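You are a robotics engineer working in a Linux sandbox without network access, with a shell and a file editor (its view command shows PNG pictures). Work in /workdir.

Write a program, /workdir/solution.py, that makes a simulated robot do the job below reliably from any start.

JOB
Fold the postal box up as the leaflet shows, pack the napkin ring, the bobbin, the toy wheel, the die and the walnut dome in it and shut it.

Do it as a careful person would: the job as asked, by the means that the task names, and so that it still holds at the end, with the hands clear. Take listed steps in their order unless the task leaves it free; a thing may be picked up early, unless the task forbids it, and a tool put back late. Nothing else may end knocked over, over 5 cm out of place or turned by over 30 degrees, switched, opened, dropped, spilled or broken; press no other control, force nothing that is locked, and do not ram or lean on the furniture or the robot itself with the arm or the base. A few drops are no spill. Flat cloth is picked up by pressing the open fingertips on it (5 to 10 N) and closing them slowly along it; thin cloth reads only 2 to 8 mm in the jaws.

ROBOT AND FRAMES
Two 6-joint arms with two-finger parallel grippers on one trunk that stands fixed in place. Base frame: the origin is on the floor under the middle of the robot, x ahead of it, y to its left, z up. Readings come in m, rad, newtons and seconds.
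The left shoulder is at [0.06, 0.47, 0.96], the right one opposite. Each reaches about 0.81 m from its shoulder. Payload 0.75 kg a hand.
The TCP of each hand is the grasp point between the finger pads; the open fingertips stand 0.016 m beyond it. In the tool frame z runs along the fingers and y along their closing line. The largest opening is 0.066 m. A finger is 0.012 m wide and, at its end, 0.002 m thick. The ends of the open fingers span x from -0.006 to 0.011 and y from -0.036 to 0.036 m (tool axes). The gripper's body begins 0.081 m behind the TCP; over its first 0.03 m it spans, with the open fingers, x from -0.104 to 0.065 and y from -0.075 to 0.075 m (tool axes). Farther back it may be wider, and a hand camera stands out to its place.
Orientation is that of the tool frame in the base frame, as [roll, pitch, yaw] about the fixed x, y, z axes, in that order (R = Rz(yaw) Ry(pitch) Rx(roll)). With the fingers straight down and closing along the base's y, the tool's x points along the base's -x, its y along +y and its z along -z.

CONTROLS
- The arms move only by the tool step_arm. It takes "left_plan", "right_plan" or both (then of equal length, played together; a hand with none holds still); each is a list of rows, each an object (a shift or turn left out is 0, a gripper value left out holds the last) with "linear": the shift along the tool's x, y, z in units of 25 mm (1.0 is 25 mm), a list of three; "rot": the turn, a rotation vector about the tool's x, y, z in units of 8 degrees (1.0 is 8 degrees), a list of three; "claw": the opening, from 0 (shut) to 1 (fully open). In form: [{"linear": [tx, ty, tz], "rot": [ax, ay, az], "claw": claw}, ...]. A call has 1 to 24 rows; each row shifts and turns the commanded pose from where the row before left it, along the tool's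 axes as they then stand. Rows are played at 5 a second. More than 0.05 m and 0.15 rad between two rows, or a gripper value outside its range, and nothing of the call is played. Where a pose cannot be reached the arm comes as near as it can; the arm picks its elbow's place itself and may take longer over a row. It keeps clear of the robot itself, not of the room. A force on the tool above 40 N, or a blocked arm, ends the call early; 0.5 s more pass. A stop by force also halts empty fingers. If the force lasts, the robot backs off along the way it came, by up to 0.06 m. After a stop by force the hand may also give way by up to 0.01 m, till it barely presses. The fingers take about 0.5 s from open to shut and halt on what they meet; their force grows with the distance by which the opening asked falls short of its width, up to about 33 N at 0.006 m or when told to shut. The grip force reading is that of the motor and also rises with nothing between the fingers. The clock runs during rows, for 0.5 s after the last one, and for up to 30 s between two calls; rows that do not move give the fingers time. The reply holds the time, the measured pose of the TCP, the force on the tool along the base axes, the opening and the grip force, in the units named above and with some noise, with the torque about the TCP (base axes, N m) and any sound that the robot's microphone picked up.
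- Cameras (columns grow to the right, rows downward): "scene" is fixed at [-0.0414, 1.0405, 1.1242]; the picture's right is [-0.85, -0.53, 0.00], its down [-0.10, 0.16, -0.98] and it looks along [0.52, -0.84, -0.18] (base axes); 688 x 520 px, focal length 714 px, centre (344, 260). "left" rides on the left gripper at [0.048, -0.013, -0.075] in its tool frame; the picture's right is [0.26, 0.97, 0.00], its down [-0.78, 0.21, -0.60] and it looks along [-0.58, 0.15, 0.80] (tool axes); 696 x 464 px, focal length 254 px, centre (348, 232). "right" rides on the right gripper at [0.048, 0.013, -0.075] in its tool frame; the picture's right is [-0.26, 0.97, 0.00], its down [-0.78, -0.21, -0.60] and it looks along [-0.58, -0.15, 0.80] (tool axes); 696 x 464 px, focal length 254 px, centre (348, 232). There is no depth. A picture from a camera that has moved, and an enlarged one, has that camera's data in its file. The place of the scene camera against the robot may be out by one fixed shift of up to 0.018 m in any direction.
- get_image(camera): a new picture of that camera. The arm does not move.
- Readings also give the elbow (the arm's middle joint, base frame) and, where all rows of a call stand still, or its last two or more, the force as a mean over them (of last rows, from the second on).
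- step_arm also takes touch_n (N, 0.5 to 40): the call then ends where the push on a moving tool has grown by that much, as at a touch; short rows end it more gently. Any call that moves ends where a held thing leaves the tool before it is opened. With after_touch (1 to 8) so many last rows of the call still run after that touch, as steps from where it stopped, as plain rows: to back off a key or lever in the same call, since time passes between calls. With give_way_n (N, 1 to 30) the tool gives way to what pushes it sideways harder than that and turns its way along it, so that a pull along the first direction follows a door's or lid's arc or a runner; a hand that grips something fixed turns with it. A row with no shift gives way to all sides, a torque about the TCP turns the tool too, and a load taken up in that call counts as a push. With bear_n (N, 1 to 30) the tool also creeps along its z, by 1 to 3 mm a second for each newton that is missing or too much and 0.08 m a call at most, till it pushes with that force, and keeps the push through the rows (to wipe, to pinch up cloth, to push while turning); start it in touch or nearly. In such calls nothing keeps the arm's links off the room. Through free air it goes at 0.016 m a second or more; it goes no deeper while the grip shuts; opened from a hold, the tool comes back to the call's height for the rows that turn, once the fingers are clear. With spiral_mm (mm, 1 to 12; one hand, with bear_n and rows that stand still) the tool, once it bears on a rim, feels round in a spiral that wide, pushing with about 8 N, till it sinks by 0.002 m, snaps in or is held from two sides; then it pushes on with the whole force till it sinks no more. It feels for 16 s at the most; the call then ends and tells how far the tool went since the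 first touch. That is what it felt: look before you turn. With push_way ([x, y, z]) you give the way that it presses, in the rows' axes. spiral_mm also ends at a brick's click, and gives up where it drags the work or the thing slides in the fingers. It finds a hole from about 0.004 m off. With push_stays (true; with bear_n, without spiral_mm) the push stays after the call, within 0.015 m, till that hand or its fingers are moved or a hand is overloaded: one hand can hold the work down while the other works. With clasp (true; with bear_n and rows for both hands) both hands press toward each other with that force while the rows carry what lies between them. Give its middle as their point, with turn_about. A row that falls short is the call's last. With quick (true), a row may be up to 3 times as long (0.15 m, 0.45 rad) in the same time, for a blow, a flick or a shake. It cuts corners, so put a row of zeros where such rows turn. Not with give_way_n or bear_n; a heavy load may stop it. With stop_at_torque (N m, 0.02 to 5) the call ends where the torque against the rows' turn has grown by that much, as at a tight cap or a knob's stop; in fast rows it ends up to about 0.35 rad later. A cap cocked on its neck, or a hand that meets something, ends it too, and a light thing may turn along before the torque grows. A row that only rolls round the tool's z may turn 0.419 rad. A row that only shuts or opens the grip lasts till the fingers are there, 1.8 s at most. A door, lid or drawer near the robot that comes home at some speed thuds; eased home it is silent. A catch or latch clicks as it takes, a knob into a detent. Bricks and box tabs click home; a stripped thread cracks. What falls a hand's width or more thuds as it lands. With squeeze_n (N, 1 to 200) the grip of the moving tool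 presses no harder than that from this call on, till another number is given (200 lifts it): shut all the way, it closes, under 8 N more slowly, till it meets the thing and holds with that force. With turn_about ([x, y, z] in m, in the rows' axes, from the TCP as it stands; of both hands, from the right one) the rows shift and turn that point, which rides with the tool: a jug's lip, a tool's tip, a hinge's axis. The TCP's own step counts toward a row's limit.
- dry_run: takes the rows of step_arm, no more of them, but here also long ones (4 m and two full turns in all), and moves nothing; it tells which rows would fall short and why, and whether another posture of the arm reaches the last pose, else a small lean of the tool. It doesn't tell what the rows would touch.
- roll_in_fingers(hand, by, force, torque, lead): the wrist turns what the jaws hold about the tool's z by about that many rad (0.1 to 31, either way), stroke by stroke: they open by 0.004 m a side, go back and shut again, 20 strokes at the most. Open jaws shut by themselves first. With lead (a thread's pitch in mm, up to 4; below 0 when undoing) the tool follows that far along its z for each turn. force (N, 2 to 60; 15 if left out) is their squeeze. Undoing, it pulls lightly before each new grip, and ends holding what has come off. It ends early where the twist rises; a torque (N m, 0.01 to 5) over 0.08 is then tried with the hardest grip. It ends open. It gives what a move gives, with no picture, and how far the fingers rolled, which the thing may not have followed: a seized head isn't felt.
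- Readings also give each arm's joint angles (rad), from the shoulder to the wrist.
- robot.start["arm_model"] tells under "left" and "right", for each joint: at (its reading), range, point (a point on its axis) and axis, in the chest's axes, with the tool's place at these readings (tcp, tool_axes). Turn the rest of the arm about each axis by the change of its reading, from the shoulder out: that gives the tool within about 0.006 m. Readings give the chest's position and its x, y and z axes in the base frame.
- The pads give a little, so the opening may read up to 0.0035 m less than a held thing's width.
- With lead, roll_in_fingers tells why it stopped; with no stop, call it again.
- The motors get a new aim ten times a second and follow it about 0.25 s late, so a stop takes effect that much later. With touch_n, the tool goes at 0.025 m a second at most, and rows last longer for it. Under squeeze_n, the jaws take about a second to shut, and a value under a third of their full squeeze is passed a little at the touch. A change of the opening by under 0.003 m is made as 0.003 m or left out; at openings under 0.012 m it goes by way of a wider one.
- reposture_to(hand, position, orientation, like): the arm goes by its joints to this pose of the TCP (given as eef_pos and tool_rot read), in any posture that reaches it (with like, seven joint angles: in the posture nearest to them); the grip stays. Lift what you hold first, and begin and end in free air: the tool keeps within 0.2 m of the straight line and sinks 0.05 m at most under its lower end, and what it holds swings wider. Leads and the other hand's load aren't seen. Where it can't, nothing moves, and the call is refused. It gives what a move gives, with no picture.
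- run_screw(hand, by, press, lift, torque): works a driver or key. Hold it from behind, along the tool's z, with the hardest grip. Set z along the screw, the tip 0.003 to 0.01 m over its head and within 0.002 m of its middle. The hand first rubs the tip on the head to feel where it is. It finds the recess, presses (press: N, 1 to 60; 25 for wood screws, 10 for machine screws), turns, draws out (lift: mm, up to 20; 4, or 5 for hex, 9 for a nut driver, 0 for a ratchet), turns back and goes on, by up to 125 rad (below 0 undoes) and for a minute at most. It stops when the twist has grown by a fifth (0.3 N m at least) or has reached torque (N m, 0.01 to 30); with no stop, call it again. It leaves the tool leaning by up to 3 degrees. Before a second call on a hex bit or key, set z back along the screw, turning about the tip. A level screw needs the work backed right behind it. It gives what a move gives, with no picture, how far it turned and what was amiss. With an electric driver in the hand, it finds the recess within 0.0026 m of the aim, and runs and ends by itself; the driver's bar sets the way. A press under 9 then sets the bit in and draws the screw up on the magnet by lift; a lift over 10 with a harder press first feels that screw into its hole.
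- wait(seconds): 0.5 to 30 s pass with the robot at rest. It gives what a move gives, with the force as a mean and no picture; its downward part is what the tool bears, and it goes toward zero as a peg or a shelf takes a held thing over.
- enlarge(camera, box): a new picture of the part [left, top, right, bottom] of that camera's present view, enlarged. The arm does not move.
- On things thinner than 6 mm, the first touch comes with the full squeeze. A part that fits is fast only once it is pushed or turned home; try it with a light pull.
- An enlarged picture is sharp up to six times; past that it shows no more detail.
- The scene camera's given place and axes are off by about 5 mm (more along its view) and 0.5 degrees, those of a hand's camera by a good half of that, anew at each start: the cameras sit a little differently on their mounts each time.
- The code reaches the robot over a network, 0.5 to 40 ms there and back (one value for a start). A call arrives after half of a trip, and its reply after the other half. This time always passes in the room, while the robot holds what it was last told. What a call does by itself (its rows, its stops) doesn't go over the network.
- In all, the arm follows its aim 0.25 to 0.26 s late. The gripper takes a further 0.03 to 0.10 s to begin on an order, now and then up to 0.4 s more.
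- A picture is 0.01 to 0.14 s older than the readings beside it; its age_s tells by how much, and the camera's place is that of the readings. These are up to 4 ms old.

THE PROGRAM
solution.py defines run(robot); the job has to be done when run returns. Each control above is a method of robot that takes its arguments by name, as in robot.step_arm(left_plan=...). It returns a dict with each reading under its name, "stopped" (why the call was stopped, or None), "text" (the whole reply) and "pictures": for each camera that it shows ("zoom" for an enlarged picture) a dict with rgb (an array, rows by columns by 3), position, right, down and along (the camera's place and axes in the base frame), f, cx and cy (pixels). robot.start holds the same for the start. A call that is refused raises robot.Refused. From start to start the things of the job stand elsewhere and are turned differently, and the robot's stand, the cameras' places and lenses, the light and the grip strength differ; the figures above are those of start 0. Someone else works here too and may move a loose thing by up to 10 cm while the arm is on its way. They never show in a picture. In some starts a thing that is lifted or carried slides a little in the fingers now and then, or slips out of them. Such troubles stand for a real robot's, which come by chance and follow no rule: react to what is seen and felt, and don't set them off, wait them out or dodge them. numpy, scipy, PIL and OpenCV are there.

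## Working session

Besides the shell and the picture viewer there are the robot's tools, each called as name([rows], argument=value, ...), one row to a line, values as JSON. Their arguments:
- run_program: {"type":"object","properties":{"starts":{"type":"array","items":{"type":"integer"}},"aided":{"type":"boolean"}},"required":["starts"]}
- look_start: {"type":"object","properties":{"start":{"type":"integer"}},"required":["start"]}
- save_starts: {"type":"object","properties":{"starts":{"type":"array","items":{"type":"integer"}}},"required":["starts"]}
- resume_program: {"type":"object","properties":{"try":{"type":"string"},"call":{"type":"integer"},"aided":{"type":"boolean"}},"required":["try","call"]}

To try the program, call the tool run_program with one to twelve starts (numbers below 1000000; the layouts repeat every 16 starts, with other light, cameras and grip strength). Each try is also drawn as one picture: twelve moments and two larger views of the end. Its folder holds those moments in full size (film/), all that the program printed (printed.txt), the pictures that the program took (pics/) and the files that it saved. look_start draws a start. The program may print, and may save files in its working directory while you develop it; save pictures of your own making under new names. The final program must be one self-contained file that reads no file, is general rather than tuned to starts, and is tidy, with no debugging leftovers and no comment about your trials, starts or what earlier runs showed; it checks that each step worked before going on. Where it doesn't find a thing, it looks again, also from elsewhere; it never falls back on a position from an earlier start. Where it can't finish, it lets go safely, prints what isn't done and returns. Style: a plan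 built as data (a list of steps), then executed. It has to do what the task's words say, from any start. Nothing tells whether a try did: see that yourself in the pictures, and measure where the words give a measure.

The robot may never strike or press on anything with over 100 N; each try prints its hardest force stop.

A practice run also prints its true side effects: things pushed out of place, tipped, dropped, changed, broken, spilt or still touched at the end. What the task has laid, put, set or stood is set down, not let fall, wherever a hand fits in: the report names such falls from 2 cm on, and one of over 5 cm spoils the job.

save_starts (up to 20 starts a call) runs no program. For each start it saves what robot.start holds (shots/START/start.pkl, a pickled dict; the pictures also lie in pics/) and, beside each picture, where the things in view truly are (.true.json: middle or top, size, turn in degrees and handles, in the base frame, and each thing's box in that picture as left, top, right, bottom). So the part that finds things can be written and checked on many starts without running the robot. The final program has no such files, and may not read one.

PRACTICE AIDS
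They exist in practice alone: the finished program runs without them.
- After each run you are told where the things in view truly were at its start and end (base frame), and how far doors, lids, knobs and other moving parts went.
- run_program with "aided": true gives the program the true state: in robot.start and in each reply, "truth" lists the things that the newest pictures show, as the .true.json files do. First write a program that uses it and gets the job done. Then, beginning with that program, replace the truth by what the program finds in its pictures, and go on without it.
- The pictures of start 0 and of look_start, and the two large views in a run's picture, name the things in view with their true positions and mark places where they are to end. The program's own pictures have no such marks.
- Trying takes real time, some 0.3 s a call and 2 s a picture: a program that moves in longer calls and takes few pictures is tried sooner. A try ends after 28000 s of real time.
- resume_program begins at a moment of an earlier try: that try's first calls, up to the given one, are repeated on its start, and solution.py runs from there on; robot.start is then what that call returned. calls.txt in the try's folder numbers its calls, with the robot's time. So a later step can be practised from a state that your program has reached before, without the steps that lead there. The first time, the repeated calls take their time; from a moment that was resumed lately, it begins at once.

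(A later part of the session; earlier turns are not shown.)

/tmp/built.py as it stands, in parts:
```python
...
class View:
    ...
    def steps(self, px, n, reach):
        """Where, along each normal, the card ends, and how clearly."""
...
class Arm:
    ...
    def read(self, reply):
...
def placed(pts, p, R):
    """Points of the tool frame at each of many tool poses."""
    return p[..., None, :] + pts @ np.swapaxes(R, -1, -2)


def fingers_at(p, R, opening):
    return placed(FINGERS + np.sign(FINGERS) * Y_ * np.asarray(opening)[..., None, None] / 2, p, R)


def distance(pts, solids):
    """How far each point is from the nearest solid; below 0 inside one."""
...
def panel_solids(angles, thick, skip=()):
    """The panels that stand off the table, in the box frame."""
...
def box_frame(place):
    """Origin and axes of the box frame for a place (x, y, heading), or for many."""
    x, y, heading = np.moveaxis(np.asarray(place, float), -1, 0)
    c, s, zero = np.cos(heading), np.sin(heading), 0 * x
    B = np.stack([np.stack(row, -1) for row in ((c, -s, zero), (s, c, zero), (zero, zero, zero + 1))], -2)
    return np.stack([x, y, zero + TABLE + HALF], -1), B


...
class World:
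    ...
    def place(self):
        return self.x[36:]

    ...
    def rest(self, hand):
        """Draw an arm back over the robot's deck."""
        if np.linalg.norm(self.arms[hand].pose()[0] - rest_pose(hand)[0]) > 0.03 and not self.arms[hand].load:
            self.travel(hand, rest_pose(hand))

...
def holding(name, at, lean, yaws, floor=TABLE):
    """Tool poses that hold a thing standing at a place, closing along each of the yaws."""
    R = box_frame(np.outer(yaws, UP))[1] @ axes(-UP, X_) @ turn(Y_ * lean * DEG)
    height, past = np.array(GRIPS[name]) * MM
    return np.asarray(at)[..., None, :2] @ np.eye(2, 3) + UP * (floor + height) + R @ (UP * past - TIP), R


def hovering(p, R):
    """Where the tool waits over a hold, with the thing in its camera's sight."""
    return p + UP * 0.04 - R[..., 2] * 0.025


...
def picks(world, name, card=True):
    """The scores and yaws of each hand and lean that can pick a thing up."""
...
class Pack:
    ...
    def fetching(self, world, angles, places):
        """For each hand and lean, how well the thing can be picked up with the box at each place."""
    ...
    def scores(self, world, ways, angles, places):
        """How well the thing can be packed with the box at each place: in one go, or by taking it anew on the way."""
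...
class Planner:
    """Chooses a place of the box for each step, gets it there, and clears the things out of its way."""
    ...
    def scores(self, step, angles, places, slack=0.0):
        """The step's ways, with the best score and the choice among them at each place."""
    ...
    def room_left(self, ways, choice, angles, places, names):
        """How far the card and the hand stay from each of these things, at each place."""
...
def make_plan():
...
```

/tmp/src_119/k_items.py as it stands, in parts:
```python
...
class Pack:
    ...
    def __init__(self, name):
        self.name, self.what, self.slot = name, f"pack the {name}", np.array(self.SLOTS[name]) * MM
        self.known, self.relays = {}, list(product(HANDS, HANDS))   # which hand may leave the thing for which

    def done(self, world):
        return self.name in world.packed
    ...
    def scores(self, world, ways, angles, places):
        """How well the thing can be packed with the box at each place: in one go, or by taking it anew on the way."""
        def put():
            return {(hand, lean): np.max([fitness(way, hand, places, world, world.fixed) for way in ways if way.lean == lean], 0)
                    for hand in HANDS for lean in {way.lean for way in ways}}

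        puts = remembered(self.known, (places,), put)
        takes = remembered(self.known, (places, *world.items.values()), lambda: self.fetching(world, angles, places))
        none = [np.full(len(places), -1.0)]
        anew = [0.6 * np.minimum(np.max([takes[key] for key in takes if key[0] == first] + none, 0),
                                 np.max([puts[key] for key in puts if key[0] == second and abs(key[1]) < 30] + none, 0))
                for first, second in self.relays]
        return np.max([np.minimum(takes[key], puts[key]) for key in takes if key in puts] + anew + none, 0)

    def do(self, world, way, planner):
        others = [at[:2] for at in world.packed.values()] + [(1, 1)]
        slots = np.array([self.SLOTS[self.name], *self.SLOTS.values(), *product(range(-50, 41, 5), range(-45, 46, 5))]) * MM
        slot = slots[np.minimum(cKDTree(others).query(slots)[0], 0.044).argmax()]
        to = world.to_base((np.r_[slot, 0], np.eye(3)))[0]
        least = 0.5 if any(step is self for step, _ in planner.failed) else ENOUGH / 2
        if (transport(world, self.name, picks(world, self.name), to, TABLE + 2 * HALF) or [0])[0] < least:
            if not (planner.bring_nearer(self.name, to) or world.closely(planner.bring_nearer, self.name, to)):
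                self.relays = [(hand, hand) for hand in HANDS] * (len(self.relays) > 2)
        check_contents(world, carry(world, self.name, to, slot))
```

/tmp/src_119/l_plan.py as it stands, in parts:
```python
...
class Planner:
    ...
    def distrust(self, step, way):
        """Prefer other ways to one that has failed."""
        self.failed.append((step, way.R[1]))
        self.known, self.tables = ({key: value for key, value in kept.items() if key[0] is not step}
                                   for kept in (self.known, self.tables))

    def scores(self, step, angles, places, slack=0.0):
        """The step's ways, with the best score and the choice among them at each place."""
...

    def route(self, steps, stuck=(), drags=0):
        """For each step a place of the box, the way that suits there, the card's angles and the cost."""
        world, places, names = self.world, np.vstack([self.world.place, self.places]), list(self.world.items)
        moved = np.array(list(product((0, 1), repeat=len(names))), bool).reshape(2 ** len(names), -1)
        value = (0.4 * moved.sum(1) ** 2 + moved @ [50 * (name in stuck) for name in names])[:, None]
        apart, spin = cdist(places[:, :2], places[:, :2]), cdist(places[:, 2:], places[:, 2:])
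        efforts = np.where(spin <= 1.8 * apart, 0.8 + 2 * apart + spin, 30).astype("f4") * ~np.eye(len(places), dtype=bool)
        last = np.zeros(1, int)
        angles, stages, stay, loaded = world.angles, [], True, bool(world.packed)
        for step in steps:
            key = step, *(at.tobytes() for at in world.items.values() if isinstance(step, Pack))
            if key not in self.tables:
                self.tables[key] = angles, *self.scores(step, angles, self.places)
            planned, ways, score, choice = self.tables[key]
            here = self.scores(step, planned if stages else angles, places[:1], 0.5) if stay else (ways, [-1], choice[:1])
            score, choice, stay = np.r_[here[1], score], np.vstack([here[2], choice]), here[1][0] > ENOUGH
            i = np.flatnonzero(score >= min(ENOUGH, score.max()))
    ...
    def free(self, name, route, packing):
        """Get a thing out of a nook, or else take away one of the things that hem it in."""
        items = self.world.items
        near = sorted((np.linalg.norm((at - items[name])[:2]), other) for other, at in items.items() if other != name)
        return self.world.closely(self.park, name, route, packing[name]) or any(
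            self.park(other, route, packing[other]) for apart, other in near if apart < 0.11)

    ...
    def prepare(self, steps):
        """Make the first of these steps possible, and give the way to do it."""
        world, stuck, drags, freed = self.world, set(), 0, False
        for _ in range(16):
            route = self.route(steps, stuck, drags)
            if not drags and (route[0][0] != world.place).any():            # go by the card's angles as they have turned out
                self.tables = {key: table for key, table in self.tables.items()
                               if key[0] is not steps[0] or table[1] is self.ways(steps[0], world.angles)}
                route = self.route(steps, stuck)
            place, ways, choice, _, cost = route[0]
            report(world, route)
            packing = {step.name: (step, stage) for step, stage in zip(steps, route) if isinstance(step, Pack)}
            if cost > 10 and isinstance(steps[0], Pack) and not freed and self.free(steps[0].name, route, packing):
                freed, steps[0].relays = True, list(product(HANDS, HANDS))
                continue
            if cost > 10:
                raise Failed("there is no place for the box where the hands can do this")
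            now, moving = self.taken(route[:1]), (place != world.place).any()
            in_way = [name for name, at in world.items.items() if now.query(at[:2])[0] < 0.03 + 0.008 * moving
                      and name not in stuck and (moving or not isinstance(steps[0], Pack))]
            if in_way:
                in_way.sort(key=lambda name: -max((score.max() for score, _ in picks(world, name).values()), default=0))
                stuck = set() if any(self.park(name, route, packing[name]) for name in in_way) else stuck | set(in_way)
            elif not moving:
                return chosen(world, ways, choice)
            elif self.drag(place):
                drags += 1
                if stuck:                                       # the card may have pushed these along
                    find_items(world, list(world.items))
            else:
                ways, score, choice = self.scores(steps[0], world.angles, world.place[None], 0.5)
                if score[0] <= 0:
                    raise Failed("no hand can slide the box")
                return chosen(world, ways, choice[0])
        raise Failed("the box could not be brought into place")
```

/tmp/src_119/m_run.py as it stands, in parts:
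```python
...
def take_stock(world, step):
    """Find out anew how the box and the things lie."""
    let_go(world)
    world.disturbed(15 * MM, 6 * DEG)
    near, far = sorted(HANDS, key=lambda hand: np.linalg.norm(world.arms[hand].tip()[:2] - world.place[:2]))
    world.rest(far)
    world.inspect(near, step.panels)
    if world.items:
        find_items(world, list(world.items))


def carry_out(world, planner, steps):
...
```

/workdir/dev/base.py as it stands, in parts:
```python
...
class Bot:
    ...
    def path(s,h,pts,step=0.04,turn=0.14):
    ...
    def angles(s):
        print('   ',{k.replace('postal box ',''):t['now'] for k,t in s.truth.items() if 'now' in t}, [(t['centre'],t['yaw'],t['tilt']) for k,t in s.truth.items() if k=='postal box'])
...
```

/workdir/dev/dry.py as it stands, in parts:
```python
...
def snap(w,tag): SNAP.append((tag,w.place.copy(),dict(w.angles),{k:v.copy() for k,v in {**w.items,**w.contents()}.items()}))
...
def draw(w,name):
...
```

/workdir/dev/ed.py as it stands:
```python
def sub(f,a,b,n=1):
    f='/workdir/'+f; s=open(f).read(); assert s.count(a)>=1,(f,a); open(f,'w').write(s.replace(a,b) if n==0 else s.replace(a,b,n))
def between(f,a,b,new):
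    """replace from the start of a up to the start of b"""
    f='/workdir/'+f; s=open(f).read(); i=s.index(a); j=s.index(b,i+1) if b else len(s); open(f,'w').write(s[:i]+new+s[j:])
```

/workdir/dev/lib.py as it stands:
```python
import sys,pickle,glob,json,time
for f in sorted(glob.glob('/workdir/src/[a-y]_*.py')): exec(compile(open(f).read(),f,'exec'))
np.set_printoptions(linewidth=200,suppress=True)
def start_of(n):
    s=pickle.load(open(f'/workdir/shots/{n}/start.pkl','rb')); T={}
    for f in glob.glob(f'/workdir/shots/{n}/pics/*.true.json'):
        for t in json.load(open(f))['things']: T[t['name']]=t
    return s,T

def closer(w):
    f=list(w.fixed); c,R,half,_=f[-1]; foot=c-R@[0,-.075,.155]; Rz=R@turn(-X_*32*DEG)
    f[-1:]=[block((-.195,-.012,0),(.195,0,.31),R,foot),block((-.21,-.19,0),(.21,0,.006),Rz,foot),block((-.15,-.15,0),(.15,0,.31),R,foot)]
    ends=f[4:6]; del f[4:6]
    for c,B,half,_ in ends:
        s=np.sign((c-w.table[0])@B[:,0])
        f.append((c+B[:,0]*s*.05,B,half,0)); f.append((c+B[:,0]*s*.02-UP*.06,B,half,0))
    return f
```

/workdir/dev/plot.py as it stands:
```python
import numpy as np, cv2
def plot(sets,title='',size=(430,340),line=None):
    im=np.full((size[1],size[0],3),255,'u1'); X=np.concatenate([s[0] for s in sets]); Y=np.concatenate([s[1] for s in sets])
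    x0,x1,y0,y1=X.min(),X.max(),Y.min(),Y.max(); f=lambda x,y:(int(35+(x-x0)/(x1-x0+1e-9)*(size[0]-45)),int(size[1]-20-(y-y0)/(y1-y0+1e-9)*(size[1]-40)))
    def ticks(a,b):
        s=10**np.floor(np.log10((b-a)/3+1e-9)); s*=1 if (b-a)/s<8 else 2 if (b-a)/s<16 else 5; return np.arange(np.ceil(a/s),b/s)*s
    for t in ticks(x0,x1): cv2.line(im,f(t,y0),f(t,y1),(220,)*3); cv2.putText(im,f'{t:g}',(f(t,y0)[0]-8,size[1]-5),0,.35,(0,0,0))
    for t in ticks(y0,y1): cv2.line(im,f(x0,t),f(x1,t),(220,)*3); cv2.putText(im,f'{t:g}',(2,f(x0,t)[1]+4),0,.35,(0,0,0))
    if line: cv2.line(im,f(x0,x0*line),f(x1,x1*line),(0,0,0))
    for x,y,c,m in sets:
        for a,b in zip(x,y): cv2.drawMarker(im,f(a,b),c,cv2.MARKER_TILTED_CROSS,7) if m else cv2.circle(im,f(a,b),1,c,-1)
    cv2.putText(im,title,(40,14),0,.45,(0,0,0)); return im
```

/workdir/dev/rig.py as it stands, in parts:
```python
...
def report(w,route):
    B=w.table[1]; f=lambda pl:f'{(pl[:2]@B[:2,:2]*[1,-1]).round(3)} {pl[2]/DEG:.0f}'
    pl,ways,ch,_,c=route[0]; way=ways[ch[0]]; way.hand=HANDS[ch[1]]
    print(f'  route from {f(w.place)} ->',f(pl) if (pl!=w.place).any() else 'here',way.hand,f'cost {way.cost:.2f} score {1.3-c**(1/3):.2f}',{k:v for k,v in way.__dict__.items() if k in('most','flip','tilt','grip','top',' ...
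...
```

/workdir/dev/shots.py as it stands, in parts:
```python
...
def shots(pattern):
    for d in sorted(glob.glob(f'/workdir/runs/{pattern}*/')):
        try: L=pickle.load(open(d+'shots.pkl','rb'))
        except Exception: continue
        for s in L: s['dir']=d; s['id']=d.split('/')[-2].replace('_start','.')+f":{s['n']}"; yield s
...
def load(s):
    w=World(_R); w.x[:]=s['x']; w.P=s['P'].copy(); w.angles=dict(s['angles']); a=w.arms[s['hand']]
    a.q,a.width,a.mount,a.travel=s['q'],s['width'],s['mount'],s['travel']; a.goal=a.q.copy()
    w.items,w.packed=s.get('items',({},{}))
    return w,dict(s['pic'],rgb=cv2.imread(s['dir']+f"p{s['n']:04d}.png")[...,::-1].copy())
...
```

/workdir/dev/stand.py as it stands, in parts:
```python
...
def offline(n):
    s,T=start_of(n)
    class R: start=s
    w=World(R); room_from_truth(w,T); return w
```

```bash
cd /workdir; cat dev/stand.py | head -40; cat > dev/off.py <<'E'
"""a world from a mark of a run, offline"""
import sys; sys.path.insert(0,'/workdir/dev')
from stand import *
import lib
def from_mark(run,call,shot=None):
    d,arms,last,true,k=pickle.load(open(glob.glob(f'/workdir/runs/{run}*/mark{call}.pkl')[0],'rb'))
    w=offline(0)
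    w.x[:]=d.pop('x'); w.__dict__.update(d)
    for h,a in w.arms.items(): a.__dict__.update(arms[h])
    if shot: at_shot(w,run,shot)
    return w,k
def at_shot(w,run,n):
    s=[s for s in pickle.load(open(glob.glob(f'/workdir/runs/{run}*/shots.pkl')[0],'rb')) if s['n']>=n][0]
    w.x[:]=s['x']; w.angles=dict(s['angles']); w.items,w.packed=s['items']
E
cat > /tmp/t1.py <<'E'
import sys; sys.path.insert(0,'/workdir/dev')
from off import *
w,k=from_mark('120_start78',505); plan=make_plan(); P=Planner(w); s=plan[12]
B=w.table[1]; f=lambda pl:f'{(pl[:2]@B[:2,:2]*[1,-1]).round(3)} {pl[2]/DEG:.0f}'
a0=dict(w.angles)
for n in (505,520,540,553,573,586,765):
    at_shot(w,'120_start78',n)
    ways,sc,ch=P.scores(s,w.angles,w.place[None],0.5)
    print(n,f(w.place),{k:round(v/DEG) for k,v in w.angles.items() if k in FRONT},'here',sc.round(2),'with first angles',P.scores(s,a0,w.place[None],0.5)[1].round(2),dict(zip(w.items,P.room_left(ways,ch,w.angles,w.place[None],list(w.items))[0].round(3))))
E
time python /tmp/t1.py
```

```text
"""stand-ins from the truth, for offline work"""
from lib import *
def room_from_truth(w,T):
    square=abs(T['postal box']['yaw'])>160
    a=(90 if square else 45)*DEG; B=turn(UP*a)
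    s0,s1,d0,d1=(-.72,.36,.41,.89) if square else (-.53,.55,.225,.705)
    o=np.zeros(3)
    w.table=block((s0,-d1,.5),(s1,-d0,1),B)
    L=T.get('leaflet') or (dict(centre=[.805,-.185],yaw=-90) if square else dict(centre=[.42,-.425],yaw=-135))
    y=(L['yaw']+180)*DEG; A=turn(UP*y); foot=np.r_[L['centre'][:2],TABLE]+A[:,1]*.0965
    w.fixed=list(ROBOT)+[block((-2,-d1-1,0),(2,-d1,3),B),block((s1+.01,-d1,0),(s1+1,-d0,TABLE+.11),B),block((-.21,-.15,0),(.21,0,.31),A@turn(X_*32*DEG),foot)]
    w.items={k:np.r_[T[k]['centre'][:2],T[k]['yaw']*DEG] for k in ITEMS}
    t=T['postal box']; w.place[:]=*t['centre'][:2],wrap((t['yaw']-90)*DEG)
def offline(n):
    s,T=start_of(n)
    class R: start=s
    w=World(R); room_from_truth(w,T); return w
505 [0.004 0.483] 98 {'front wall': 0, 'wall top': 25, 'inner wall': 25} here [-1.] with first angles [-0.23] {'walnut dome': np.float64(0.095), 'toy wheel': np.float64(0.046), 'bobbin': np.float64(0.139), 'die': np.float64(0.071), 'napkin ring': np.float64(0.127)}
520 [0.034 0.479] 99 {'front wall': -1, 'wall top': 24, 'inner wall': 27} here [-1.] with first angles [0.82] {'walnut dome': np.float64(0.096), 'toy wheel': np.float64(0.045), 'bobbin': np.float64(0.11), 'die': np.float64(0.052), 'napkin ring': np.float64(0.117)}
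540 [0.016 0.479] 100 {'front wall': -1, 'wall top': 23, 'inner wall': 25} here [-1.] with first angles [0.63] {'walnut dome': np.float64(0.1), 'toy wheel': np.float64(0.05), 'bobbin': np.float64(0.126), 'die': np.float64(0.066), 'napkin ring': np.float64(0.128)}
553 [0.035 0.477] 100 {'front wall': -1, 'wall top': 22, 'inner wall': 25} here [-1.] with first angles [0.85] {'walnut dome': np.float64(0.098), 'toy wheel': np.float64(0.048), 'bobbin': np.float64(0.108), 'die': np.float64(0.054), 'napkin ring': np.float64(0.121)}
573 [0.016 0.48 ] 100 {'front wall': -1, 'wall top': 22, 'inner wall': 25} here [-1.] with first angles [0.53] {'walnut dome': np.float64(0.099), 'toy wheel': np.float64(0.049), 'bobbin': np.float64(0.125), 'die': np.float64(0.064), 'napkin ring': np.float64(0.126)}
586 [0.035 0.476] 99 {'front wall': -1, 'wall top': 22, 'inner wall': 25} here [-0.97] with first angles [0.89] {'walnut dome': np.float64(0.099), 'toy wheel': np.float64(0.048), 'bobbin': np.float64(0.108), 'die': np.float64(0.054), 'napkin ring': np.float64(0.121)}
765 [0.036 0.478] 100 {'front wall': -1, 'wall top': 19, 'inner wall': 26} here [-0.43] with first angles [0.89] {'walnut dome': np.float64(0.097), 'toy wheel': np.float64(0.046), 'bobbin': np.float64(0.106), 'die': np.float64(0.053), 'napkin ring': np.float64(0.12)}
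real	0m1.186s
user	0m1.211s
sys	0m0.140s
```

```bash
cd /workdir; grep -E "^MARK|took|left (napkin|bobbin|toy|die|walnut)|route" runs/120_start81/out.txt | cut -c1-110 | head -60; cat > /tmp/t2.py <<'E'
import sys; sys.path.insert(0,'/workdir/dev')
from off import *
import dry
w,k=from_mark('120_start81',768,880); plan=make_plan(); P=Planner(w); s=plan[23]
print(w.items,w.place)
pk=picks(w,'napkin ring'); print({k:round(v[0].max(),2) for k,v in pk.items()})
dry.snap(w,'now'); dry.draw(w,'/tmp/now.png')
E
python /tmp/t2.py
```

```text
MARK 20 46s 30s  [0] fold the right side to 24 degrees
  route from [0.053 0.322] 30 -> [0.183 0.322] 34 right cost 0.00 score 1.30 {'most': 44} (1, 0)
 25 took napkin ring: r tips [258.2 111.3 6. ] [217.4 110.9 5.7] lag [-1.4 -1.2 1.3] F [3. 1. 2.] w 40.8/0.0 s
 32 left napkin ring: r tips [-119.7 -139.9 70.8] [-103.7 -198. 70.7] lag [ 0.1 -0.2 -2.1] F [-1. -0. -4.] w 6
  route from [0.053 0.322] 30 -> [0.183 0.322] 34 right cost 0.00 score 1.30 {'most': 44} (1, 0)
 38 took bobbin: r tips [327. 115.6 18.9] [335.6 84.4 18.9] lag [-0.9 -0.6 -0.6] F [-5. -2. 1.] w 32.4/0.0 sq 
 44 left bobbin: r tips [ 302.5 -101.7 81.6] [ 257.3 -128.3 81.1] lag [-1.2 -0.9 -1.8] F [ 7. 2. -1.] w 52.4/5
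  route from [0.053 0.322] 30 -> [0.183 0.322] 34 right cost 0.00 score 1.30 {'most': 44} (1, 0)
 49 took toy wheel: r tips [251.7 43.9 9.8] [252.4 4.2 9.7] lag [-3.2 -0.7 -3.3] F [-1. -0. 3.] w 39.7/0.0 sq 
 57 left toy wheel: r tips [363.5 -89.7 70.8] [ 348.6 -147.5 70.6] lag [-1.5 0.2 -0.2] F [ 8. 1. -3.] w 59.7/5
  route from [0.053 0.322] 30 -> [0.183 0.322] 34 right cost 0.00 score 1.30 {'most': 44} (1, 0)
  route from [0.168 0.32 ] 34 -> here right cost 0.00 score 1.30 {'most': 44} (1, 0)
  route from [0.166 0.32 ] 34 -> here right cost 0.00 score 1.30 {'most': 44} (1, 0)
MARK 113 251s 410s  [1] fold the right side to 55 degrees
  route from [0.158 0.337] 33 -> here right cost 0.00 score 1.28 {'most': 44} (1, 0)
MARK 130 278s 426s  [2] fold the right side to 84 degrees
  route from [0.156 0.335] 33 -> here right cost 0.00 score 1.30 {'most': 40} (1, 0)
  route from [0.156 0.34 ] 33 -> [0.183 0.322] 34 right cost 0.00 score 1.30 {'most': 40} (1, 0)
  route from [0.176 0.327] 33 -> here right cost 0.00 score 1.30 {'most': 40} (1, 0)
MARK 165 333s 461s  [3] fold the left side to 24 degrees
  route from [0.176 0.327] 33 -> here right cost 0.03 score 1.27 {'most': 44} (-1, 0)
MARK 186 368s 482s  [4] fold the left side to 55 degrees
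  route from [0.178 0.324] 33 -> here right cost 0.08 score 1.22 {'most': 44} (-1, 0)
MARK 208 407s 503s  [5] fold the left side to 84 degrees
  route from [0.177 0.324] 33 -> here right cost 0.10 score 1.20 {'most': 40} (-1, 0)
MARK 228 438s 523s  [6] turn the right front ear in
  route from [0.179 0.32 ] 33 -> here left cost 0.00 score 1.27 {'grip': [-1, 0]} 
MARK 257 489s 558s  [7] turn the left front ear in
  route from [0.18  0.319] 34 -> here right cost 0.06 score 1.25 {'grip': [1, -11]} 
MARK 286 540s 588s  [8] turn the right back ear in
  route from [0.179 0.316] 34 -> [0.303 0.298] 46 left cost 0.00 score 1.09 {'grip': [1, 0]} 
  route from [0.179 0.317] 34 -> [0.303 0.298] 46 left cost 0.00 score 1.09 {'grip': [1, 0]} 
  route from [0.293 0.298] 40 -> here left cost 0.00 score 1.09 {'grip': [1, 0]} 
MARK 359 701s 684s  [9] turn the left back ear in
  route from [0.292 0.3  ] 39 -> here right cost 0.06 score 1.25 {'grip': [1, 11]} 
MARK 388 752s 712s  [10] fold the inner wall to 16 degrees
  route from [0.294 0.299] 40 -> here left cost 0.40 score 0.90 {'most': 34} (1, -10)
  route from [0.291 0.297] 39 -> here left cost 0.28 score 1.02 {'most': 39} (1, -10)
MARK 430 824s 749s  [11] bend the inner wall to 40 degrees
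  route from [0.281 0.293] 39 -> [0.203 0.286] 46 left cost 0.11 score 1.00 {'most': 120} (1, -9)
  route from [0.209 0.289] 42 -> here left cost 0.13 score 1.10 {'most': 120} (1, -18)
MARK 469 894s 789s  [12] fold the inner wall to 74 degrees
  route from [0.205 0.291] 42 -> here left cost 0.21 score 1.09 {'most': 30} (1, -10)
MARK 487 928s 805s  [13] bend the front wall to 13 degrees
  route from [0.202 0.291] 43 -> here left cost 0.11 score 1.20 {'most': 120} (1, -9)
MARK 509 969s 829s  [14] lock the front wall
  route from [0.204 0.291] 43 -> here left cost 0.31 score 0.84 {'tilt': -45} (1, -27)
MARK 559 1043s 868s  [15] fold the right lid wing to 50 degrees
  route from [0.203 0.29 ] 43 -> [0.363 0.298] 54 right cost 0.06 score 1.01 {'most': 44} (1, 10)
  route from [0.343 0.302] 47 -> here right cost 0.16 score 1.14 {'most': 44} (1, 10)
  route from [0.341 0.301] 47 -> here right cost 0.16 score 1.14 {'most': 44} (1, 10)
MARK 613 1140s 915s  [16] fold the right lid wing to 88 degrees
  route from [0.341 0.303] 47 -> here right cost 0.06 score 1.24 {'most': 35} (1, 10)
MARK 631 1171s 930s  [17] fold the left lid wing to 50 degrees
  route from [0.341 0.304] 47 -> here right cost 0.14 score 1.16 {'most': 39} (-1, 0)
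  route from [0.339 0.304] 47 -> here right cost 0.19 score 1.11 {'most': 39} (-1, 0)
MARK 674 1255s 973s  [18] fold the left lid wing to 88 degrees
MARK 674 1255s 973s  [19] fold the lid flap to 25 degrees
  route from [0.34  0.305] 47 -> here right cost 0.10 score 1.20 {'most': 44} (-1, 0)
MARK 697 1299s 992s  [20] fold the lid flap to 50 degrees
{'bobbin': array([ 0.5705, -0.1575,  0.    ]), 'toy wheel': array([ 0.6415, -0.116 ,  0.    ]), 'walnut dome': array([ 0.5765, -0.089 ,  0.    ]), 'napkin ring': array([ 0.248 , -0.3975,  0.    ]), 'die': array([ 0.6705    , -0.0135    ,  1.17809725])} [ 0.38491219 -0.07139003  1.14630127]
{('right', -12): np.float64(0.18)}
```

View /workdir/runs/120_start81/film.png

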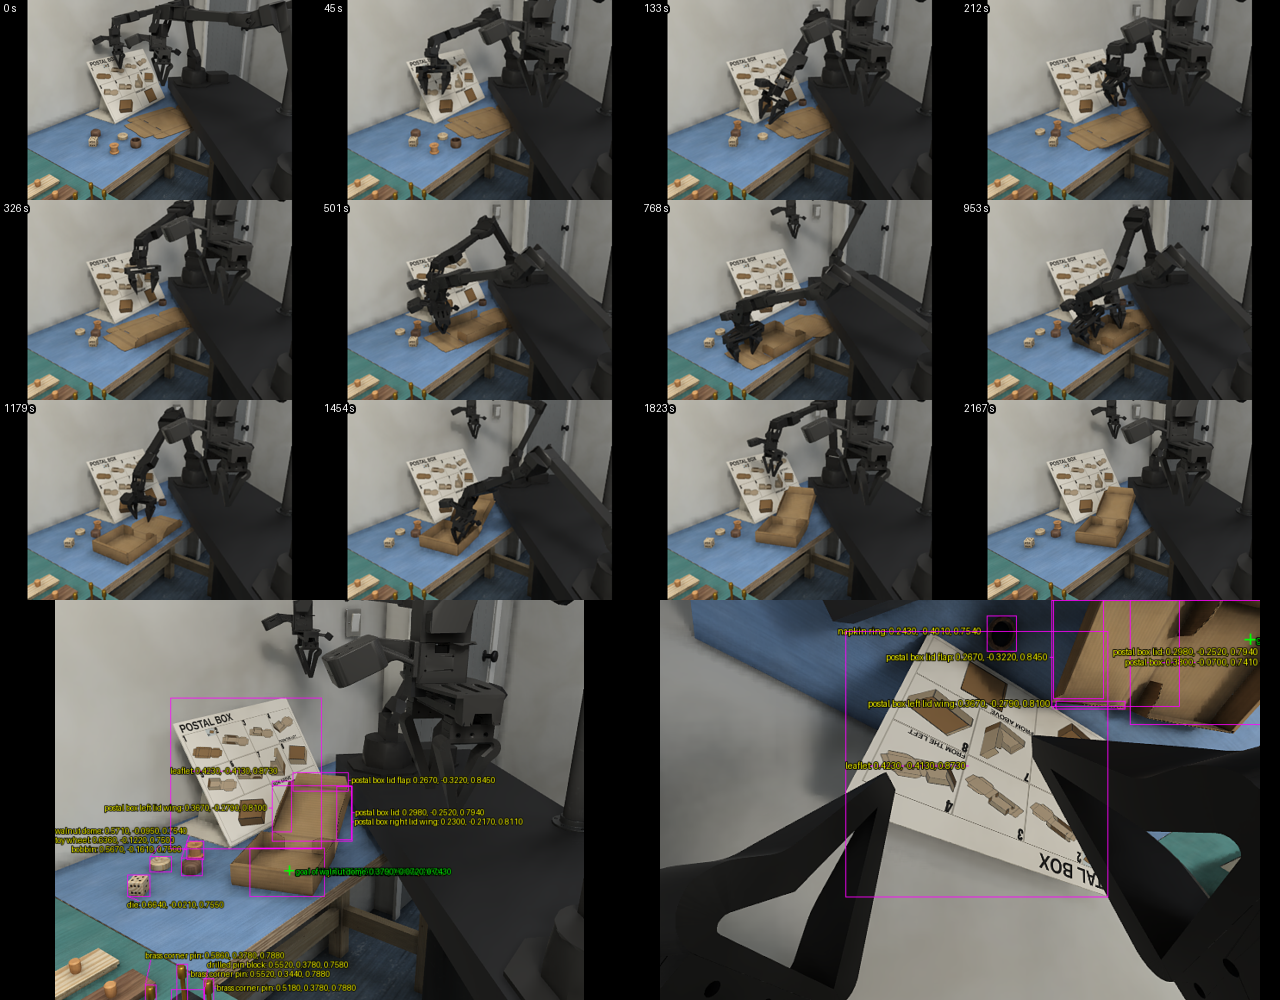

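```bash
cd /workdir; cat > /tmp/t3.py <<'E'
import sys,re,glob; sys.path.insert(0,'/workdir/dev')
from off import *
for r in sorted(glob.glob('/workdir/runs/11[5679]_*')+glob.glob('/workdir/runs/120_*')):
    t=open(r+'/out.txt').read(); m=re.search(r'MARK (\d+) .*\[23\]',t)
    if not m: continue
    d=pickle.load(open(f'{r}/mark{m[1]}.pkl','rb'))[0]; t0,B=box_frame(d['x'][36:])
    beh={k[:3]:((np.r_[at[:2],0]-t0)@B)[:2].round(2).tolist() for k,at in d['items'].items() if ((np.r_[at[:2],0]-t0)@B)[0]<-0.1}
    n=int(r.split('start')[1]); e=re.search(r'MARK (\d+) .*\[28\]',t)
    if beh: print(r[-11:],n%16,beh,'calls',int(e[1])-int(m[1]) if e else None)
E
python /tmp/t3.py; cat src/e_space.py | sed -n 1,90p
```

```text
115_start29 13 {'die': [-0.11, -0.21]} calls 108
115_start31 15 {'bob': [-0.33, -0.11]} calls 121
115_start34 2 {'die': [-0.12, -0.26]} calls 82
115_start38 6 {'bob': [-0.26, -0.16], 'toy': [-0.18, -0.16], 'wal': [-0.23, -0.08], 'nap': [-0.21, -0.24], 'die': [-0.12, -0.11]} calls 109
115_start39 7 {'wal': [-0.12, -0.22]} calls 136
115_start40 8 {'die': [-0.44, -0.09]} calls 116
116_start36 4 {'bob': [-0.15, -0.19]} calls 112
116_start41 9 {'wal': [-0.11, -0.18], 'toy': [-0.1, -0.27], 'nap': [-0.44, -0.07]} calls 102
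116_start43 11 {'toy': [-0.2, -0.15], 'wal': [-0.15, -0.25], 'nap': [-0.13, -0.17]} calls None
116_start44 12 {'bob': [-0.15, -0.16], 'toy': [-0.14, -0.27]} calls 99
116_start45 13 {'die': [-0.11, -0.21]} calls 133
116_start47 15 {'bob': [-0.11, -0.22]} calls 125
116_start49 1 {'toy': [-0.5, -0.1], 'nap': [-0.13, -0.17]} calls 96
116_start50 2 {'toy': [-0.11, -0.17]} calls 98
116_start55 7 {'wal': [-0.12, -0.2]} calls 97
116_start56 8 {'bob': [-0.12, -0.15]} calls None
117_start42 10 {'toy': [-0.11, -0.18], 'die': [-0.11, -0.26]} calls 94
117_start52 4 {'bob': [-0.16, -0.19]} calls 127
117_start54 6 {'bob': [-0.19, -0.17], 'toy': [-0.12, -0.22], 'nap': [-0.1, -0.3], 'wal': [-0.11, -0.14]} calls 97
117_start57 9 {'wal': [-0.12, -0.2], 'nap': [-0.48, -0.1]} calls 96
117_start59 11 {'wal': [-0.14, -0.29], 'bob': [-0.11, -0.13], 'toy': [-0.17, -0.18], 'nap': [-0.11, -0.22]} calls 116
117_start60 12 {'toy': [-0.13, -0.19]} calls 86
117_start61 13 {'die': [-0.13, -0.18], 'nap': [-0.12, -0.25]} calls 127
117_start63 15 {'bob': [-0.11, -0.14]} calls 108
119_start65 1 {'wal': [-0.12, -0.1], 'toy': [-0.11, -0.17], 'bob': [-0.18, -0.13], 'nap': [-0.56, 0.02]} calls None
119_start66 2 {'nap': [-0.11, -0.25]} calls 94
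119_start68 4 {'wal': [-0.15, -0.14], 'die': [-0.22, -0.14], 'toy': [-0.24, -0.09], 'bob': [-0.28, -0.18], 'nap': [-0.21, -0.22]} calls 116
119_start70 6 {'wal': [-0.11, -0.24], 'bob': [-0.11, -0.16]} calls 95
119_start72 8 {'toy': [-0.13, -0.19]} calls 97
119_start73 9 {'wal': [-0.1, -0.2], 'nap': [-0.47, -0.11]} calls 103
119_start74 10 {'die': [-0.42, -0.1]} calls 96
120_start65 1 {'bob': [-0.24, -0.15], 'wal': [-0.17, -0.12], 'toy': [-0.59, 0.0], 'nap': [-0.17, -0.19], 'die': [-0.1, -0.1]} calls 115
120_start76 12 {'toy': [-0.17, -0.16], 'bob': [-0.16, -0.23], 'die': [-0.16, -0.09]} calls 141
120_start77 13 {'toy': [-0.15, -0.17], 'die': [-0.18, -0.25], 'nap': [-0.21, -0.15], 'wal': [-0.13, -0.09]} calls 138
120_start81 1 {'bob': [-0.12, -0.17], 'nap': [-0.51, -0.09]} calls None
120_start82 2 {'toy': [-0.1, -0.16], 'nap': [-0.11, -0.22]} calls 98
120_start86 6 {'toy': [-0.12, -0.17]} calls 159


# ---------------------------------------------------------------- room for the arms
# A solid is (centre, axes, half sizes, radius of its upright corners).

HAND_BLOCKS = [((-20, 20), (-75, 75), (88, 125)),               # x, y and distance from the fingertips, mm: rail,
               ((20, 65), (-25, 25), (88, 125)),                # hand camera,
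               ((-75, -20), (-35, 35), (100, 130)),             # bracket,
               ((-120, -75), (-30, 30), (110, 155)),            # its end
               ((-35, 35), (-35, 35), (125, 216))]              # and wrist


def block(low, high, R=np.eye(3), origin=np.zeros(3), corner=0.0):
    low, high = np.array(low, float), np.array(high, float)
    return origin + R @ (low + high) / 2, R, np.abs(high - low) / 2, corner


def hand_points(step):
    grids = [np.meshgrid(*[np.linspace(a, b, int(np.ceil((b - a) / step)) + 1) for a, b in spans])
             for spans in HAND_BLOCKS]
    return (np.vstack([np.stack(g, -1).reshape(-1, 3) for g in grids]) * [1, 1, -1] + [0, 0, 16]) * MM


def finger_points(finger, heights):
    """Points round a shut finger (1 or -1 along the tool's y) at so many mm from its tip."""
    return np.array([(x, finger * y, 16 - h) for h in heights
                     for x in (max(-21, -2 - 0.36 * h), 2.7, min(18, 7.6 + 0.2 * h))
                     for y in (0.1 * h + 0.01, min(25, 2.7 + 0.43 * h))]) * MM


BODY, CORNERS = hand_points(22), hand_points(76)
FINGERS = np.vstack([finger_points(finger, range(0, 89, 8)) for finger in (1, -1)])
FINGER_CORNERS = [72 * s + 6 * h + k for s in (0, 1) for h in (0, 2, 4, 6, 8, 11) for k in (1, 5)]
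ROBOT = [block((-0.3, -0.61, 0.78), (0.183, 0.61, 0.846))]
ROBOT += [block((-0.03, y - 0.09, 0.84), (0.15, y + 0.09, 0.93), corner=0.09) for y in (0.47, -0.47)]


def placed(pts, p, R):
    """Points of the tool frame at each of many tool poses."""
    return p[..., None, :] + pts @ np.swapaxes(R, -1, -2)


def fingers_at(p, R, opening):
    return placed(FINGERS + np.sign(FINGERS) * Y_ * np.asarray(opening)[..., None, None] / 2, p, R)


def distance(pts, solids):
    """How far each point is from the nearest solid; below 0 inside one."""
    if pts.size > 60000:                                        # small batches stay in the processor's cache
        batches = np.array_split(pts.reshape(-1, 3), pts.size // 48000 + 1)
        return np.concatenate([distance(batch, solids) for batch in batches]).reshape(pts.shape[:-1])
    flat = np.ascontiguousarray(pts.reshape(-1, 3).T, "f4")
    least = np.ones(flat.shape[1], "f4")
    for centre, R, half, corner in solids:
        edge = np.float32(half - [corner, corner, 0])[:, None]
        x, y, z = np.abs(np.float32(R.T) @ flat - np.float32(centre @ R)[:, None]) - edge
        across = np.maximum(x, y)
        if corner:
            across = np.hypot(np.maximum(x, 0), np.maximum(y, 0)) + np.minimum(across, 0) - corner
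        least = np.minimum(least, np.maximum(across, z))
    return least.reshape(pts.shape[:-1])


def hand_solids(p, R, opening):
    fingers = ((-21, 18), (-opening / MM / 2 - 22, opening / MM / 2 + 22), (30, 88))
    tips = ((-12, 13), (-opening / MM / 2 - 12, opening / MM / 2 + 12), (0, 30))
    return [block(*((np.array(spans).T * [1, 1, -1] + [0, 0, 16]) * MM), R, p)
            for spans in [*HAND_BLOCKS, fingers, tips]]


def panel_solids(angles, thick, skip=()):
    """The panels that stand off the table, in the box frame."""
    solids = []
    for name, (R, t) in panel_frames(angles).items():
        poly = PANELS[name]["poly"]
        if name not in skip and (poly @ R[2, :2] + t[2]).max() > 6 * MM:
            solids.append(block((*poly.min(0), -thick), (*poly.max(0), thick), R, t))
    return solids


def link_points(hand, q, p, R):
    """Points along the middle of the forearm and the upper arm."""
    waist, lift = q[..., 0] * (-1 if hand == "left" else 1), q[..., 1]
    out = 0.06 * np.cos(lift) + 0.3 * np.sin(lift)
    elbow = np.stack([out * np.cos(waist), out * np.sin(waist), 0.3 * np.cos(lift) - 0.06 * np.sin(lift)], -1)
    wrist = p - 0.2 * R[..., 2] - shoulder(hand)
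    pts = [elbow + (wrist - elbow) * t for t in np.linspace(0, 1, 7)] + [elbow * 0.8, elbow * 0.6]
    return shoulder(hand) + np.stack(pts, -2)
```

```bash
cd /workdir; cat > /tmp/t2.py <<'E'
import sys; sys.path.insert(0,'/workdir/dev')
from off import *
w,k=from_mark('120_start81',768,880); plan=make_plan(); P=Planner(w); s=plan[23]; name='napkin ring'
print(len(BODY),len(CORNERS),len(P.places))
f=s.fetching(w,w.angles,w.place[None]); print({k:v.round(2) for k,v in f.items()})
t,B=box_frame(w.place); walls=panel_solids(w.angles,HALF)
for key,(score,yaws) in picks(w,name,card=False).items():
    best=np.argsort(-score)[:8]; best=best[score[best]>0]; p,R=holding(name,w.items[name],key[1],yaws[best])
    g=lambda pts:(distance((pts-t)@B,walls).min(1)*1000).round()
    print(key,score[best].round(2),'corners',g(placed(CORNERS,p,R)),'body',g(placed(BODY,p,R)),'hover',g(placed(BODY,hovering(p,R),R)),'fing',g(fingers_at(p,R,OPEN)),g(fingers_at(hovering(p,R),R,OPEN)))
t0=time.time(); s.fetching(w,w.angles,P.places); print(time.time()-t0, (np.linalg.norm(P.places[:, :2] - w.items[name][:2], axis=1) < 0.34).sum(), np.linalg.norm(w.place[:2]-w.items[name][:2]))
E
python /tmp/t2.py
```

```text
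394 48 1328
{('right', 0): array([0.14]), ('right', 12): array([0.63]), ('right', -12): array([0.53]), ('right', 24): array([0.59]), ('right', 34): array([0.6]), ('right', 42): array([0.31])}
('right', 0) [0.14 0.1  0.1 ] corners [-0.  0.  1.] body [-0. -1. -1.] hover [39. 39. 39.] fing [13. 15. 15.] [10. 13. 13.]
('right', 12) [0.63 0.58 0.  ] corners [2. 1. 5.] body [-0. -1. -1.] hover [29. 29. 29.] fing [11. 19. 28.] [ 9. 14. 24.]
('right', -12) [0.53 0.49 0.43 0.4 ] corners [-1.  2.  1.  5.] body [-1. -0. -1.  4.] hover [32. 34. 27. 36.] fing [14. 18. 12. 18.] [11. 14.  8. 15.]
('right', 24) [0.59 0.38 0.18] corners [ 1. -1. -1.] body [-1. -1. -1.] hover [15. 22. 11.] fing [ 8. 15.  7.] [ 2.  9. -1.]
('right', 34) [0.6  0.29 0.02] corners [ 4. -0.  1.] body [-1. -1. -1.] hover [8. 2. 8.] fing [17. 13. 17.] [-1. -1. -1.]
('right', 42) [0.31 0.11 0.07] corners [-1. -1.  2.] body [-1. -1. -1.] hover [ 5.  1. -1.] fing [18. 17. 11.] [-1. -1.  0.]
0.0947415828704834 274 0.35368440381756566
```

```bash
cd /workdir; cat > /tmp/e2.py <<'E'
import sys; sys.path.insert(0,'/workdir/dev')
from ed import *
sub('src/k_items.py','axis=1) < 0.34)','axis=1) < 0.47)')
sub('src/k_items.py','''        self.known, self.relays = {}, list(product(HANDS, HANDS))   # which hand may leave the thing for which
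''','''        self.known, self.relays = {}, list(product(HANDS, HANDS))   # which hand may leave the thing for which
        self.barred = []                                        # places of box and thing with no way between them
''')
sub('src/k_items.py','''        return np.max([np.minimum(takes[key], puts[key]) for key in takes if key in puts] + anew + none, 0)
''','''        score = np.max([np.minimum(takes[key], puts[key]) for key in takes if key in puts] + anew + none, 0)
        for place, at in self.barred:
            score[np.linalg.norm(places[:, :2] - place, axis=1) + np.linalg.norm(world.items[self.name][:2] - at) < 0.05] = -1
        return score
''')
sub('src/k_items.py','''* (len(self.relays) > 2)
''','''* (len(self.relays) > 2)
                self.barred.append((world.place[:2].copy(), world.items[self.name][:2]))
''')
sub('src/l_plan.py','''        self.failed.append((step, way.R[1]))
        self.known''','''        self.failed.append((step, way.R[1]))
        self.forget(step)

    def forget(self, step):
        self.known''')
sub('src/l_plan.py','def route(self, steps, stuck=(), drags=0):','def route(self, steps, angles, stuck, drags):')
sub('src/l_plan.py','''        last = np.zeros(1, int)
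        angles, stages, stay, loaded = world.angles, [], True, bool(world.packed)''','''        last, stages, stay, loaded = np.zeros(1, int), [], True, bool(world.packed)''')
between('src/l_plan.py','        world, stuck, drags, freed = self.world','            if cost > 10:\n','''        world, step, stuck, drags, freed = self.world, steps[0], set(), 0, False
        angles = world.angles                                   # sliding the box leaves them as they are
        for _ in range(16):
            route = self.route(steps, angles, stuck, drags)
            if not drags and (route[0][0] != world.place).any():            # go by the card's angles as they have turned out
                self.tables = {key: table for key, table in self.tables.items()
                               if key[0] is not step or table[1] is self.ways(step, angles)}
                route = self.route(steps, angles, stuck, drags)
            place, ways, choice, _, cost = route[0]
            report(world, route)
            packing = {later.name: (later, stage) for later, stage in zip(steps, route) if isinstance(later, Pack)}
            if cost > 10 and isinstance(step, Pack) and not freed:
                freed, step.relays = True, list(product(HANDS, HANDS))
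                self.free(step.name, route, packing)
                self.forget(step)
                continue
''')
sub('src/l_plan.py','(moving or not isinstance(steps[0], Pack))','(moving or not isinstance(step, Pack))')
sub('src/l_plan.py','self.scores(steps[0], world.angles, world.place[None], 0.5)','self.scores(step, angles, world.place[None], 0.5)')
sub('src/m_run.py','''    world.rest(far)
''','''    try:
        world.rest(far)
    except Failed:                                              # the near arm may be in its way
        world.rest(near)
        world.rest(far)
''')
E
cat dev/ed.py; python /tmp/e2.py; sed -n '/def prepare/,$p' src/l_plan.py; grep -n "route(" src/*.py dev/*.py
```

```text
def sub(f,a,b,n=1):
    f='/workdir/'+f; s=open(f).read(); assert s.count(a)>=1,(f,a); open(f,'w').write(s.replace(a,b) if n==0 else s.replace(a,b,n))
def between(f,a,b,new):
    """replace from the start of a up to the start of b"""
    f='/workdir/'+f; s=open(f).read(); i=s.index(a); j=s.index(b,i+1) if b else len(s); open(f,'w').write(s[:i]+new+s[j:])
    def prepare(self, steps):
        """Make the first of these steps possible, and give the way to do it."""
        world, step, stuck, drags, freed = self.world, steps[0], set(), 0, False
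        angles = world.angles                                   # sliding the box leaves them as they are
        for _ in range(16):
            route = self.route(steps, angles, stuck, drags)
            if not drags and (route[0][0] != world.place).any():            # go by the card's angles as they have turned out
                self.tables = {key: table for key, table in self.tables.items()
                               if key[0] is not step or table[1] is self.ways(step, angles)}
                route = self.route(steps, angles, stuck, drags)
            place, ways, choice, _, cost = route[0]
            report(world, route)
            packing = {later.name: (later, stage) for later, stage in zip(steps, route) if isinstance(later, Pack)}
            if cost > 10 and isinstance(step, Pack) and not freed:
                freed, step.relays = True, list(product(HANDS, HANDS))
                self.free(step.name, route, packing)
                self.forget(step)
                continue
            if cost > 10:
                raise Failed("there is no place for the box where the hands can do this")
            now, moving = self.taken(route[:1]), (place != world.place).any()
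            in_way = [name for name, at in world.items.items() if now.query(at[:2])[0] < 0.03 + 0.008 * moving
                      and name not in stuck and (moving or not isinstance(step, Pack))]
            if in_way:
                in_way.sort(key=lambda name: -max((score.max() for score, _ in picks(world, name).values()), default=0))
                stuck = set() if any(self.park(name, route, packing[name]) for name in in_way) else stuck | set(in_way)
            elif not moving:
                return chosen(world, ways, choice)
            elif self.drag(place):
                drags += 1
                if stuck:                                       # the card may have pushed these along
                    find_items(world, list(world.items))
            else:
                ways, score, choice = self.scores(step, angles, world.place[None], 0.5)
                if score[0] <= 0:
                    raise Failed("no hand can slide the box")
                return chosen(world, ways, choice[0])
        raise Failed("the box could not be brought into place")
src/l_plan.py:153:    def route(self, steps, angles, stuck, drags):
src/l_plan.py:328:            route = self.route(steps, angles, stuck, drags)
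src/l_plan.py:332:                route = self.route(steps, angles, stuck, drags)
```

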